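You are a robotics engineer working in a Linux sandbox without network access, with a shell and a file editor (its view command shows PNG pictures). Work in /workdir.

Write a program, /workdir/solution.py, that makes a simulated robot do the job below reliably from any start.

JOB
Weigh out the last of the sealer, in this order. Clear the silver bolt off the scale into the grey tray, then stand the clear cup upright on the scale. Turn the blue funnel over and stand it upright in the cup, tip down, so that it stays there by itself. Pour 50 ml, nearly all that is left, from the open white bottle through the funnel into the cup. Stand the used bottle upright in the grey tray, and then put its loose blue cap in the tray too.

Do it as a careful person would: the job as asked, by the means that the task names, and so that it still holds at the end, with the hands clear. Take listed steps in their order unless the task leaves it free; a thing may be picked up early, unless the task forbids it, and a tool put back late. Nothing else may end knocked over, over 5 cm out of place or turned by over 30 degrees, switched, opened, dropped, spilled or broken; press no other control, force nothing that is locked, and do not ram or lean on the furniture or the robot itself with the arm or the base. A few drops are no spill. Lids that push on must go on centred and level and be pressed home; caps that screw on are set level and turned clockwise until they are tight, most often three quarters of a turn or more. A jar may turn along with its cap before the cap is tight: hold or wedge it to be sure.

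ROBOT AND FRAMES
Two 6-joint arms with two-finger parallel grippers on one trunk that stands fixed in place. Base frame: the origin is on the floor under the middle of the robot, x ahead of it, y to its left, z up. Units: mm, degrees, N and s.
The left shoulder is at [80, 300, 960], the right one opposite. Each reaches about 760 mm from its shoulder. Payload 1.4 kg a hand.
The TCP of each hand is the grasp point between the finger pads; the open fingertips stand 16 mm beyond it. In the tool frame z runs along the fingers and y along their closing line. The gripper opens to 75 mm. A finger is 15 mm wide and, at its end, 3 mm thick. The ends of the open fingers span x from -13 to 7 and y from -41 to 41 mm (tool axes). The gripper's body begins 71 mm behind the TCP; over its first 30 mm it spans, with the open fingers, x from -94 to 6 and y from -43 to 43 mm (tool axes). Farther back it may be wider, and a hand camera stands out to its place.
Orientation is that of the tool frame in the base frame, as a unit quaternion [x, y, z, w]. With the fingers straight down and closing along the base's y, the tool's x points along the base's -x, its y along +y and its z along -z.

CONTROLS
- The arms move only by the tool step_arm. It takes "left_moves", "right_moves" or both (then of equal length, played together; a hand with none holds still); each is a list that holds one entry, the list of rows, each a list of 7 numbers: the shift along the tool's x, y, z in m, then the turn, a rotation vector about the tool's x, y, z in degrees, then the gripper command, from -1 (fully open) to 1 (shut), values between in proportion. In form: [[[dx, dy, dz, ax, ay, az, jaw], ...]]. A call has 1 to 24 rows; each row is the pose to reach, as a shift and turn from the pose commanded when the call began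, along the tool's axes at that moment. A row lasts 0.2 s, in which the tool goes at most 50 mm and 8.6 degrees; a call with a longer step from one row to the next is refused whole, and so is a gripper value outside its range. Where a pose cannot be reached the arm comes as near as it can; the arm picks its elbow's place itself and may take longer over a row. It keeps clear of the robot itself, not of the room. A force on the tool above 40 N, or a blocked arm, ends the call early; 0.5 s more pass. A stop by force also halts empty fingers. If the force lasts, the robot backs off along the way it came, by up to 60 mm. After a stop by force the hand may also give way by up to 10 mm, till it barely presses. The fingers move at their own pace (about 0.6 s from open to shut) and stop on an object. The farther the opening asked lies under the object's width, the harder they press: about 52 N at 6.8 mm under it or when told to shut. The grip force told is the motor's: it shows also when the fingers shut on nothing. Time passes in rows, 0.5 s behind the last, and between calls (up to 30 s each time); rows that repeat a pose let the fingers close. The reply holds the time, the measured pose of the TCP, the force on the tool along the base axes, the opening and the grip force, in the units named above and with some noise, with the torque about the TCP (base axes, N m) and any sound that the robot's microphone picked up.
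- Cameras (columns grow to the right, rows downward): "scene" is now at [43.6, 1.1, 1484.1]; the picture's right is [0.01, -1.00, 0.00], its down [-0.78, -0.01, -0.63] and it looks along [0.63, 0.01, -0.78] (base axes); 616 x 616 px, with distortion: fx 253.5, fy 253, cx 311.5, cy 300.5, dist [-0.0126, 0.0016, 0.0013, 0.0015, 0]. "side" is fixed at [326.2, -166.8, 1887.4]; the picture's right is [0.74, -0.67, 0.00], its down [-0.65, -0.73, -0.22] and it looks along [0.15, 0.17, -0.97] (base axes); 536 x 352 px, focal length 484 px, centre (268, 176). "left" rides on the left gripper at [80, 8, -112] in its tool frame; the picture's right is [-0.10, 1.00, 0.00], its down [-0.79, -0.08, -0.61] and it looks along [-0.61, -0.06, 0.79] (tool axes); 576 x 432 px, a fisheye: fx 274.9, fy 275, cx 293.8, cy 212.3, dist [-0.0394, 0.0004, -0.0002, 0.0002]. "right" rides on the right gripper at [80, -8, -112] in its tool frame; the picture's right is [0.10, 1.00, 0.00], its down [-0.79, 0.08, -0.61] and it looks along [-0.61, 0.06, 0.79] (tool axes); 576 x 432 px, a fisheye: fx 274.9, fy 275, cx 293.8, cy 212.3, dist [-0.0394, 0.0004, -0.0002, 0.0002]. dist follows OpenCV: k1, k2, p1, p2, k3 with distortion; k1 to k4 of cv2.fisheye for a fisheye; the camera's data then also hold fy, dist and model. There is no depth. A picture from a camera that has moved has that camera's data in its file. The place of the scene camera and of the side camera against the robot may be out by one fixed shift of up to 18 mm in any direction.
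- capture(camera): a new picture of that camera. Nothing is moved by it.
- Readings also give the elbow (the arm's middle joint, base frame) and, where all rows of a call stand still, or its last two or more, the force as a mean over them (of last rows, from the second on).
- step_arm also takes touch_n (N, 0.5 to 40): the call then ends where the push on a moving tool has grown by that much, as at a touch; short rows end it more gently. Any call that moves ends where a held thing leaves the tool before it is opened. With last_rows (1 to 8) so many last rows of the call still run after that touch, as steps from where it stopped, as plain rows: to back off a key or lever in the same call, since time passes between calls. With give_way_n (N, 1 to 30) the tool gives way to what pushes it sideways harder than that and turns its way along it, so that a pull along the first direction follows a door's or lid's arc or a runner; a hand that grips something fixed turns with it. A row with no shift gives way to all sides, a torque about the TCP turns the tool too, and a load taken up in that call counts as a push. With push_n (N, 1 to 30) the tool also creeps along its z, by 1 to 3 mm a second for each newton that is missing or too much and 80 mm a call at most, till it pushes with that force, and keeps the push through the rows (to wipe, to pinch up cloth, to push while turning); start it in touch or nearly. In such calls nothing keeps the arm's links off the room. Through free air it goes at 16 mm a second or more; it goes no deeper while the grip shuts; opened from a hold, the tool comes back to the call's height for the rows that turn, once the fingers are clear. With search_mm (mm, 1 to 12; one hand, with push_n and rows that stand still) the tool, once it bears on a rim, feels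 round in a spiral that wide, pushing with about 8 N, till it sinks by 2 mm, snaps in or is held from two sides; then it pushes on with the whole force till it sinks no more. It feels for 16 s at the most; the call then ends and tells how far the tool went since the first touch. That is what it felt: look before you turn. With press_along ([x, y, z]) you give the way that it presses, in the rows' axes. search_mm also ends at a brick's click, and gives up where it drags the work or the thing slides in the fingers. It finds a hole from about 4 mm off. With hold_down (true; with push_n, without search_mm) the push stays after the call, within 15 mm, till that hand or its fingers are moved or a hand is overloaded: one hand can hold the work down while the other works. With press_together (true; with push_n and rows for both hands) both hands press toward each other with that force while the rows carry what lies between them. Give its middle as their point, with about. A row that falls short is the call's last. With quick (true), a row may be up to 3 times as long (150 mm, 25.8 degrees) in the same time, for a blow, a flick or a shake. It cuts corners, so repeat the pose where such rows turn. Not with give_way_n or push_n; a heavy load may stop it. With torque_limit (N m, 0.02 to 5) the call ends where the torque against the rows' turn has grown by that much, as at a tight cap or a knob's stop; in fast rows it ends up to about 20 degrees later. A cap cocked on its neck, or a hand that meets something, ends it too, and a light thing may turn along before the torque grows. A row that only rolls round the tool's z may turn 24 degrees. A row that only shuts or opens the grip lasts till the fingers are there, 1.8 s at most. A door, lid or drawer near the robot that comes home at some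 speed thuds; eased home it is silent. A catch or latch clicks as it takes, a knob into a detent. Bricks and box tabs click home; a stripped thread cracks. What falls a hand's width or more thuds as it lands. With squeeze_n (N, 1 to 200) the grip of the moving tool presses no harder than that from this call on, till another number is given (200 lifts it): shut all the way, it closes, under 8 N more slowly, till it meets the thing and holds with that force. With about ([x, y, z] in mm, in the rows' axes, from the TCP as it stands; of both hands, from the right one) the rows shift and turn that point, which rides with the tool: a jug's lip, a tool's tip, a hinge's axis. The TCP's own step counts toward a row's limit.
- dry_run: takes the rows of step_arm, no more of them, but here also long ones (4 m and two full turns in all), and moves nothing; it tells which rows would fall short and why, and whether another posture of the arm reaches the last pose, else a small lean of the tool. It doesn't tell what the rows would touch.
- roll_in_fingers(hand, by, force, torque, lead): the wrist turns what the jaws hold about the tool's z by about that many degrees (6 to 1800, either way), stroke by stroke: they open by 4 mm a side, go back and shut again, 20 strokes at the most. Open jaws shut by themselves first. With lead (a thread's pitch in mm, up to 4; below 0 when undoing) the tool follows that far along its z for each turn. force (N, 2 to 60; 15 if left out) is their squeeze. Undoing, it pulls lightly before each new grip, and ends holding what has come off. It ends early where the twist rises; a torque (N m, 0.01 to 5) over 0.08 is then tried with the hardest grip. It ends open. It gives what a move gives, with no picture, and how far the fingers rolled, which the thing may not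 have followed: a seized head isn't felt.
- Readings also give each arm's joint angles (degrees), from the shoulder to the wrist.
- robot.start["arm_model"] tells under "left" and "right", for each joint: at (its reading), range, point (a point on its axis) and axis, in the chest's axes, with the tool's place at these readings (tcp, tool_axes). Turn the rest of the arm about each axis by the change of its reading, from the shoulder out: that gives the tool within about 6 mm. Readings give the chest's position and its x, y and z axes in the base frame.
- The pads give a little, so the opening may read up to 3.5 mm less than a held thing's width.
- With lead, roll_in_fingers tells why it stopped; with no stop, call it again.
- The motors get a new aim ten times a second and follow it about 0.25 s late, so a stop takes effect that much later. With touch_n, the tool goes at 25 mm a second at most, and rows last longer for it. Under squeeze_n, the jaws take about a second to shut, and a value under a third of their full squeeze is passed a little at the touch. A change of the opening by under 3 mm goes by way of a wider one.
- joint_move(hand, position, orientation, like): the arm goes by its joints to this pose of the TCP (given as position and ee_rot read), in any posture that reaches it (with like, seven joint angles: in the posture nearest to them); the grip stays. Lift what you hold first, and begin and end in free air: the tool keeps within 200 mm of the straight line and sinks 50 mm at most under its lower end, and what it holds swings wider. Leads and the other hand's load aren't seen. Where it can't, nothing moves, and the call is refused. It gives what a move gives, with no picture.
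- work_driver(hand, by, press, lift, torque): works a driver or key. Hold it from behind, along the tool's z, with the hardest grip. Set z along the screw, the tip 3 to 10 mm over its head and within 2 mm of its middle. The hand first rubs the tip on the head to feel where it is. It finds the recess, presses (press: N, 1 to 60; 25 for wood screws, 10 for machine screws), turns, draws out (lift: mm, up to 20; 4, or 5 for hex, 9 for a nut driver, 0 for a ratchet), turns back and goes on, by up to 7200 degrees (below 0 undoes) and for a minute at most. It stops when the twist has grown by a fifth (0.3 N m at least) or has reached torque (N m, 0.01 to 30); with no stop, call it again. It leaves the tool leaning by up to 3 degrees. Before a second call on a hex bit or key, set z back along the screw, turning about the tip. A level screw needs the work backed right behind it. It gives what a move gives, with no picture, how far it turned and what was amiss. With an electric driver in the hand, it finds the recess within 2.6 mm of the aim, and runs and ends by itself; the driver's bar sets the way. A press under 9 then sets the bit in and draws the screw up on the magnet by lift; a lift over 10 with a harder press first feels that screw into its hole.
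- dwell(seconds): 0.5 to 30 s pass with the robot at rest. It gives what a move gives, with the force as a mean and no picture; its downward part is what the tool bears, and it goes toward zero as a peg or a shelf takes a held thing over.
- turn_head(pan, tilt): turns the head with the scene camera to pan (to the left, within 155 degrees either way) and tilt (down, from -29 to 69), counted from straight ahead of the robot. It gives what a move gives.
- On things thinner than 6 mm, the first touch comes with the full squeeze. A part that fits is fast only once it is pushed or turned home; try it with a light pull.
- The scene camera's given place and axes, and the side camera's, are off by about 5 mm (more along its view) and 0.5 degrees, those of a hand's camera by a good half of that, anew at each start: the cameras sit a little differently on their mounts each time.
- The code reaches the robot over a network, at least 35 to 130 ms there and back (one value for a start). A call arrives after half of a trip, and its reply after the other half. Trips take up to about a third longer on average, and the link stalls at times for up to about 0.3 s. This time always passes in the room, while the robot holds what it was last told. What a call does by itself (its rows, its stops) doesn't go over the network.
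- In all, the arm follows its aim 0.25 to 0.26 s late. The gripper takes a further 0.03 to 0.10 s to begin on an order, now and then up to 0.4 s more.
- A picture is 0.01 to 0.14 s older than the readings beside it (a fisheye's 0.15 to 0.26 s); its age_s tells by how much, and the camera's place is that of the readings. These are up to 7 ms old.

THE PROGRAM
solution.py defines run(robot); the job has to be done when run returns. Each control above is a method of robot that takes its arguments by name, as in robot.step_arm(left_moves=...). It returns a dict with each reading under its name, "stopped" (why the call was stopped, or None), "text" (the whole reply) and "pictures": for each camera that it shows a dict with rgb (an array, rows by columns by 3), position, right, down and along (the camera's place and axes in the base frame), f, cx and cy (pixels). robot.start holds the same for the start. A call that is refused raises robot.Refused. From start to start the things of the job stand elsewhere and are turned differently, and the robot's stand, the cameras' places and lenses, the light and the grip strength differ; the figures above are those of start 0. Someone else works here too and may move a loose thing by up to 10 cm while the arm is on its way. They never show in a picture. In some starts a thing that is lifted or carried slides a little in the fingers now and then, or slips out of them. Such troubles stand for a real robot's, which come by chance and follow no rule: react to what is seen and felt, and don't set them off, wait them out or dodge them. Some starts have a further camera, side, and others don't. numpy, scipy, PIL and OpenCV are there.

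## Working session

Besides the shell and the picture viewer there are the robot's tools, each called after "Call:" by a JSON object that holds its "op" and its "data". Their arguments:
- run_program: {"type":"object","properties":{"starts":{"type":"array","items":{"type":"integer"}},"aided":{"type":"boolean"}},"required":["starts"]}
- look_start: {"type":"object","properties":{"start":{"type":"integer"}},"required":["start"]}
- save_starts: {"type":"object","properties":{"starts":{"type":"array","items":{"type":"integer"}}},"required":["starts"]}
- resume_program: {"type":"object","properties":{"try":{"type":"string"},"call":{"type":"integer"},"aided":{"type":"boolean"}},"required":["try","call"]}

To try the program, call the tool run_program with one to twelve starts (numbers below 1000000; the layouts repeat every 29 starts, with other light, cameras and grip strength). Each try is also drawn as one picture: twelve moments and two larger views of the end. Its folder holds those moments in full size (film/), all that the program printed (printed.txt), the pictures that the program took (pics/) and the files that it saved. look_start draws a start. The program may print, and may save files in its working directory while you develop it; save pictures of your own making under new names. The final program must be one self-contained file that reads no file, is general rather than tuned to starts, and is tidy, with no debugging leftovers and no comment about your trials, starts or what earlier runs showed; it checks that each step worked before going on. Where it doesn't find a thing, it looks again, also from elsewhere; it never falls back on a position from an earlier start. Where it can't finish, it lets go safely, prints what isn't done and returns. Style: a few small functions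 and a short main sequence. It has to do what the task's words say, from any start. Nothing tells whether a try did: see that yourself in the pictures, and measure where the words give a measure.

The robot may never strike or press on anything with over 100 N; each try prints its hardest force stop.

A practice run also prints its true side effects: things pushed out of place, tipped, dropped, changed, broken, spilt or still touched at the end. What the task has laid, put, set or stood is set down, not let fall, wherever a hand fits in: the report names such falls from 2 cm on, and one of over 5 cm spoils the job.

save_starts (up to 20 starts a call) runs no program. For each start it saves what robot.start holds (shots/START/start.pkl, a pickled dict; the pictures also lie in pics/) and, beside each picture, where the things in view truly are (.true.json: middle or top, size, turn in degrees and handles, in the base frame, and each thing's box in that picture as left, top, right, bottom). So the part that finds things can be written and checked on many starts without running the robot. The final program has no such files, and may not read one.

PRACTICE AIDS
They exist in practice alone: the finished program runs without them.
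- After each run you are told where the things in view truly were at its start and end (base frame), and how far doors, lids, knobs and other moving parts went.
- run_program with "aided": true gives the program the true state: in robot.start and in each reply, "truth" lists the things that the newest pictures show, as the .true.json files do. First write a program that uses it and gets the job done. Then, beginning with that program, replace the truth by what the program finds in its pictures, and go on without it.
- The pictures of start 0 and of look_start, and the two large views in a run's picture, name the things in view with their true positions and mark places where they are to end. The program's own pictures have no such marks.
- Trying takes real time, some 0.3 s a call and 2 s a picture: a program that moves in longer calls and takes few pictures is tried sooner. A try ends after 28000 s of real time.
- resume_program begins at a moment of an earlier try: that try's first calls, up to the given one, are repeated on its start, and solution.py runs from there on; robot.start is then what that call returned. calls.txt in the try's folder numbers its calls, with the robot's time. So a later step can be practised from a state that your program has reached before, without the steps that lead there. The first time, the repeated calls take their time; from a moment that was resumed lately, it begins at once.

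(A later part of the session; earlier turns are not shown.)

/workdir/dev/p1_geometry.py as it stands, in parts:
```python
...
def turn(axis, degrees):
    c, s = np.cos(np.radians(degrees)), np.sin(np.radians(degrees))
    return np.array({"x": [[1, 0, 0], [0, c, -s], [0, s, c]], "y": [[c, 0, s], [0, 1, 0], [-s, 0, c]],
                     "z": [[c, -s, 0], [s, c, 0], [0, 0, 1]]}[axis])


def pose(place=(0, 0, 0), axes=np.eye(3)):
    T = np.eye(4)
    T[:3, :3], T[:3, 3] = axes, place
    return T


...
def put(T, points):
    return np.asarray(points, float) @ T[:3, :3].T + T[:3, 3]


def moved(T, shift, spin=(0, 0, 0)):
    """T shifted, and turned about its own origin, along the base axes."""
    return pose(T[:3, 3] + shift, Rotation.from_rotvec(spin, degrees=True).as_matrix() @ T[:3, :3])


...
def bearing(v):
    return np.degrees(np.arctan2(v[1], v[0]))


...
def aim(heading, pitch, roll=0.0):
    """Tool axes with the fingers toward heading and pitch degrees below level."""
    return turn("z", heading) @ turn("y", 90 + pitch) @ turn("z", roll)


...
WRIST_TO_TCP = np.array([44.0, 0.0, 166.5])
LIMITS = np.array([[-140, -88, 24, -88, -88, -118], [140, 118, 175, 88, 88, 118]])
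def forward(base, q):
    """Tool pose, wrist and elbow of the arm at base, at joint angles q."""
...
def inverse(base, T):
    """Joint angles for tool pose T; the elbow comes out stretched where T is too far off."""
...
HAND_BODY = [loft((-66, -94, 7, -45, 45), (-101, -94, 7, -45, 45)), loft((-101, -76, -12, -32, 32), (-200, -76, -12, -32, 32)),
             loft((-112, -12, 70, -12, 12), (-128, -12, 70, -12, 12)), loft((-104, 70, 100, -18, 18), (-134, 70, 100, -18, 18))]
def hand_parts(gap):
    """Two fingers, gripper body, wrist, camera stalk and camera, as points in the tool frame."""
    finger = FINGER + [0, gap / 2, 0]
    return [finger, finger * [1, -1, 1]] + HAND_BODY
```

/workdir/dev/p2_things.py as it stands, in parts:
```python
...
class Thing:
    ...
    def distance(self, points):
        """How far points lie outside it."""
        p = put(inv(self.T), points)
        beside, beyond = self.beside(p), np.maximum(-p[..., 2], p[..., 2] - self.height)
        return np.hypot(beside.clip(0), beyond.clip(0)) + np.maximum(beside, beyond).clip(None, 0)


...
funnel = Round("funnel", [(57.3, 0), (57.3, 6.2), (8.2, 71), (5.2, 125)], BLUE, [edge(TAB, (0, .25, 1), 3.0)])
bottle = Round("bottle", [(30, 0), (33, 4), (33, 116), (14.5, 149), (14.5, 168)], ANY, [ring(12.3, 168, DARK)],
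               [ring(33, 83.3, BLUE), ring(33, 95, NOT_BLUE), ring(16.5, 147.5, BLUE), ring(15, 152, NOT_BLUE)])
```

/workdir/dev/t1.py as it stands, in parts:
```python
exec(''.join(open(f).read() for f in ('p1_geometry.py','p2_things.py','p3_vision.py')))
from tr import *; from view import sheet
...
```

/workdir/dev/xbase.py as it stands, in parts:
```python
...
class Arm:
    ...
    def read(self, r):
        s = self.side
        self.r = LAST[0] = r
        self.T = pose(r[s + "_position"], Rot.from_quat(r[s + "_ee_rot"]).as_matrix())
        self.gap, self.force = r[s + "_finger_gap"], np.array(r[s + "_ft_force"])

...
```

View /workdir/dev/a.png

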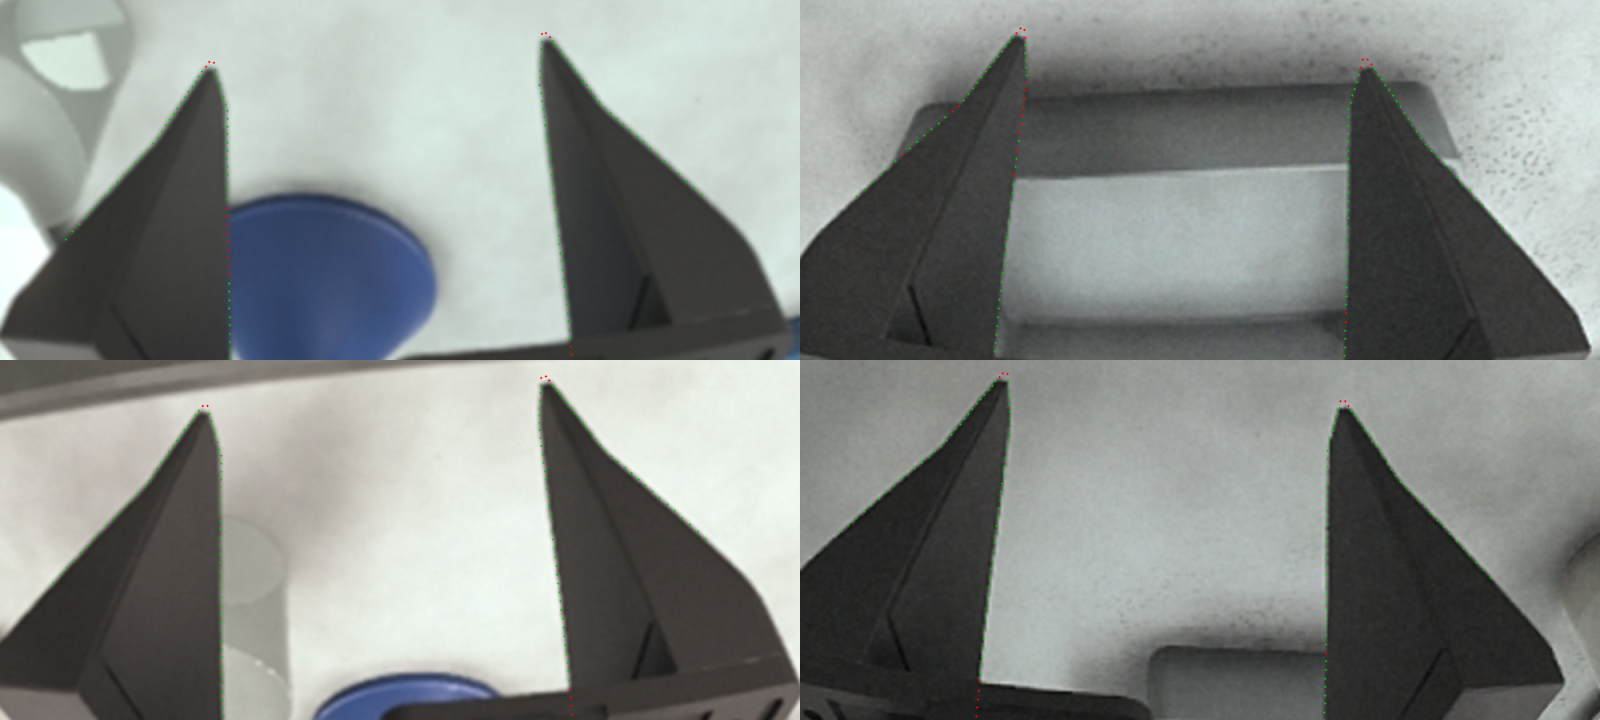

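```bash
cd /workdir/dev; cat > k1.py <<'E'
exec(''.join(open(f).read() for f in ('p1_geometry.py','p2_things.py')))
from scipy.spatial import cKDTree
np.set_printoptions(precision=0,suppress=True,linewidth=200)
LB,RB=np.array([60,300,960.]),np.array([60,-300,960.])
def slack(b,T):
    q=inverse(b,T); return min((q-LIMITS[0]).min(),(LIMITS[1]-q).min())
def cloud(b,T,gap):
    _,w,e=forward(b,inverse(b,T)); ball=np.vstack([np.eye(3),-np.eye(3)])*42
    return np.vstack([put(T,np.vstack(hand_parts(gap)))]+[p+ball for p in [put(T,-WRIST_TO_TCP),*np.linspace(w,e,5)]])
# pour
for pitch,h in ((15,85),(20,75),(25,70),(30,70),(35,70)):
  G=pose((0,0,h),aim(0,pitch))
  print('pitch',pitch,h,'cam',put(G,HAND_BODY[3])[:,2].min().round(),'pick slack',[int(slack(RB,pose((60+r,-300,800))@G)) for r in (170,200,250,350,500,620)])
  for c in ((538,0),(588,50),(638,100)):
    funnel.T=pose((*c,945),turn('x',180)); res=[]
    rad=bearing(np.array(c)-RB[:2])
    for psi,sg in product(range(30,151,10),range(-130,-49,10)):
        hs=[];sl=[]
        for t in (60,90,105,125):
            R=turn('z',rad+psi)@turn('y',t)@turn('z',sg)
            for up in range(10,120,5):
                B=pose(np.array([*c,945+up])-R@[0,0,168],R); T=B@G
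                if funnel.distance(np.vstack([cloud(RB,T,66),put(B,bottle.skin)])).min()>8: break
            hs.append(up); sl.append(slack(RB,T))
        res.append((min(min(sl),10)*5-max(hs[2:]),psi,sg,hs,np.array(sl),inverse(RB,T)))
    res.sort(key=lambda x:-x[0]); print('  ',c,*res[0][1:])
E
python3 k1.py
```

```text
pitch 15 85 cam 15.0 pick slack [-52, -37, -12, 6, 33, 49]
   (538, 0) 60 -50 [85, 40, 30, 30] [59. 47. 36. 21.] [ 44.  50.  56.  49.  67. -74.]
   (588, 50) 70 -50 [85, 40, 30, 30] [32. 26. 21. 17.] [ 43.  60.  41.  34.  59. -97.]
   (638, 100) 110 -110 [115, 85, 85, 85] [38. 32. 24.  7.] [  27.   76.   43.  -57.  -23. -111.]
pitch 20 75 cam 17.0 pick slack [-42, -21, -9, 9, 42, 57]
   (538, 0) 60 -50 [90, 40, 30, 35] [54. 43. 32. 17.] [ 44.  52.  52.  54.  71. -72.]
   (588, 50) 70 -50 [90, 40, 30, 35] [25. 20. 16. 14.] [ 43.  62.  38.  33.  64. -99.]
   (638, 100) 110 -110 [115, 80, 80, 80] [34. 28. 22.  8.] [  28.   80.   37.  -56.  -18. -110.]
pitch 25 70 cam 23.0 pick slack [-28, -6, -5, 12, 48, 66]
   (538, 0) 60 -50 [90, 40, 35, 35] [48. 39. 27. 12.] [ 43.  57.  44.  62.  76. -67.]
   (588, 50) 60 -60 [90, 50, 45, 45] [25. 15. 11. 12.] [  44.   61.   45.   15.   76. -104.]
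   (638, 100) 120 -100 [110, 75, 70, 70] [23. 24. 20.  6.] [  28.   80.   35.  -48.  -19. -112.]
pitch 30 70 cam 35.0 pick slack [-12, -3, 0, 17, 52, 61]
   (538, 0) 70 -50 [85, 45, 40, 45] [46. 40. 28. 13.] [  43.   44.   73.   13.   75. -101.]
   (588, 50) 150 -90 [100, 70, 65, 65] [27. 28. 21. 13.] [  24.   67.   59.  -59.  -42. -105.]
   (638, 100) 120 -100 [105, 75, 70, 70] [19. 22. 18.  6.] [  29.   82.   31.  -48.  -13. -112.]
pitch 35 70 cam 48.0 pick slack [0, 0, 3, 21, 57, 54]
   (538, 0) 70 -50 [80, 50, 50, 50] [39. 35. 23.  8.] [  43.   47.   72.    5.   80. -107.]
   (588, 50) 130 -100 [105, 75, 70, 70] [51. 35. 25. 12.] [  27.   65.   69.  -72.  -18. -106.]
   (638, 100) 110 -100 [105, 75, 70, 70] [14. 22. 18.  1.] [  33.   82.   33.  -52.    3. -117.]
```

```bash
cd /workdir/dev; cat > k2.py <<'E'
exec(open('k1.py').read().split('# pour')[0])
def pinch(side,gamma): return pose((53,0,11),turn('y',-37)@turn('z',-90*side)@turn('y',-gamma))
print('placing')
for side,gamma in product((1,-1),(10,20,30,40,50)):
    row=[]
    for c in ((538,0),(588,50),(638,100)):
        best=max((slack(RB,T:=pose((*c,945),turn('z',a)@turn('x',180))@pinch(side,gamma)),a,T) for a in range(0,360,10))
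        row+=[int(best[0]),int(slack(RB,moved(best[2],UP*85))),best[1],inverse(RB,best[2])[3:],int(cloud(RB,best[2],30)[:,2].min()),'|']
    print(side,gamma,*row)
print('handover')
for c in ((450,80,980),(500,60,1020)):
  for az,el in product((-60,-90,-120,-150),(-30,0,30)):
    F=pose(c,turn('z',az)@turn('y',-90-el))@pose((0,0,-50)); row=[]
    for b,G in ((LB,pose((0,0,100),aim(0,30))),(LB,pose((0,0,100),aim(0,55))),(RB,pinch(1,35)),(RB,pinch(-1,35))):
        r=[(slack(b,F@pose(axes=turn('z',a))@G),a) for a in range(0,360,10)]; s,a=max(r)
        row+=[int(s),a,10*sum(x>10 for x,_ in r),int(cloud(b,F@pose(axes=turn('z',a))@G,30)[:,2].min()),'|']
    print(c,az,el,*row)
E
python3 k2.py
```

```text
placing
1 10 58 39 180 [ 30.  17. -54.] 910 | 43 24 200 [ 31.   2. -75.] 910 | 5 -10 220 [ 52. -13. -94.] 910 |
1 20 62 44 170 [ 24.  15. -48.] 909 | 48 28 190 [ 26.  -1. -67.] 909 | 9 -10 200 [ 45.  -9. -76.] 909 |
1 30 66 57 170 [ 12.   6. -51.] 909 | 53 35 180 [ 19.  -3. -60.] 909 | 19 -10 190 [ 35. -12. -68.] 909 |
1 40 73 63 160 [  2.   6. -45.] 910 | 58 43 170 [  8.  -4. -53.] 910 | 29 -10 180 [ 22. -14. -60.] 910 |
1 50 69 62 140 [ -5.  19. -33.] 911 | 64 54 170 [ -3. -14. -53.] 911 | 38 18 180 [ 11. -24. -60.] 911 |
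-1 10 59 42 240 [ 27. -14.  59.] 910 | 44 22 230 [32. -4. 72.] 910 | 5 -10 210 [51. 13. 94.] 910 |
-1 20 65 47 250 [ 22. -12.  52.] 909 | 47 26 240 [27. -1. 64.] 909 | 9 -10 230 [45.  9. 76.] 909 |
-1 30 69 53 260 [ 14. -11.  46.] 909 | 51 33 250 [19.  1. 57.] 909 | 19 -10 240 [35. 11. 68.] 909 |
-1 40 73 59 270 [  4. -12.  40.] 910 | 59 45 250 [ 9. 11. 59.] 910 | 29 -10 250 [22. 13. 60.] 910 |
-1 50 72 66 280 [ -7. -14.  36.] 911 | 66 53 260 [-4. 11. 51.] 911 | 38 19 250 [11. 24. 60.] 911 |
handover
(450, 80, 980) -60 -30 30 100 50 981 | 38 100 180 981 | 28 350 50 960 | -9 310 0 923 |
(450, 80, 980) -60 0 16 100 10 937 | 15 100 20 928 | 44 0 70 1008 | -18 290 0 971 |
(450, 80, 980) -60 30 4 220 0 879 | -20 220 0 848 | 62 330 90 996 | 18 200 60 892 |
(450, 80, 980) -90 -30 45 110 100 980 | 55 110 170 981 | 35 0 90 967 | -21 160 0 650 |
(450, 80, 980) -90 0 24 110 90 941 | 27 100 110 928 | 63 350 100 1008 | -18 210 0 822 |
(450, 80, 980) -90 30 24 180 30 906 | 3 180 0 867 | 74 330 90 996 | 12 200 10 892 |
(450, 80, 980) -120 -30 60 120 100 980 | 36 110 80 981 | 30 0 50 967 | 17 0 20 967 |
(450, 80, 980) -120 0 44 140 80 954 | 19 130 40 920 | 49 340 130 983 | 6 30 0 957 |
(450, 80, 980) -120 30 21 150 30 885 | -50 90 0 766 | 45 340 100 1019 | 12 80 10 894 |
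(450, 80, 980) -150 -30 37 120 70 980 | -21 130 0 980 | 18 0 20 967 | 29 0 50 967 |
(450, 80, 980) -150 0 15 110 20 941 | -42 150 0 923 | 7 330 0 957 | 46 20 120 983 |
(450, 80, 980) -150 30 -34 120 0 868 | -46 30 0 729 | 14 280 20 894 | 43 20 100 1019 |
(500, 60, 1020) -60 -30 43 90 60 1012 | 48 80 180 1021 | 29 340 50 984 | -9 300 0 950 |
(500, 60, 1020) -60 0 21 90 20 975 | 21 90 40 975 | 39 350 50 1048 | -11 290 0 1011 |
(500, 60, 1020) -60 30 -3 220 0 919 | -14 120 0 884 | 51 320 70 1013 | 20 210 60 936 |
(500, 60, 1020) -90 -30 52 100 100 1021 | 56 110 150 1021 | 37 350 90 1000 | -15 160 0 692 |
(500, 60, 1020) -90 0 25 100 90 977 | 28 90 110 975 | 68 340 90 1023 | -14 200 0 836 |
(500, 60, 1020) -90 30 20 180 20 946 | 2 190 0 900 | 74 320 90 1013 | 16 190 30 931 |
(500, 60, 1020) -120 -30 57 120 100 1020 | 26 90 50 1021 | 34 350 70 1000 | 11 0 10 1007 |
(500, 60, 1020) -120 0 41 130 80 992 | 15 120 20 961 | 56 340 150 1023 | -11 210 0 862 |
(500, 60, 1020) -120 30 21 150 30 925 | -37 10 0 751 | 48 300 90 973 | 15 190 20 931 |
(500, 60, 1020) -150 -30 19 100 30 1021 | -21 130 0 1020 | 22 0 40 1007 | 34 10 50 1000 |
(500, 60, 1020) -150 0 7 100 0 977 | -44 150 0 963 | 20 340 30 1023 | 40 20 100 1023 |
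(500, 60, 1020) -150 30 -1 110 0 904 | -42 30 0 775 | 20 280 60 934 | 37 70 90 954 |
```

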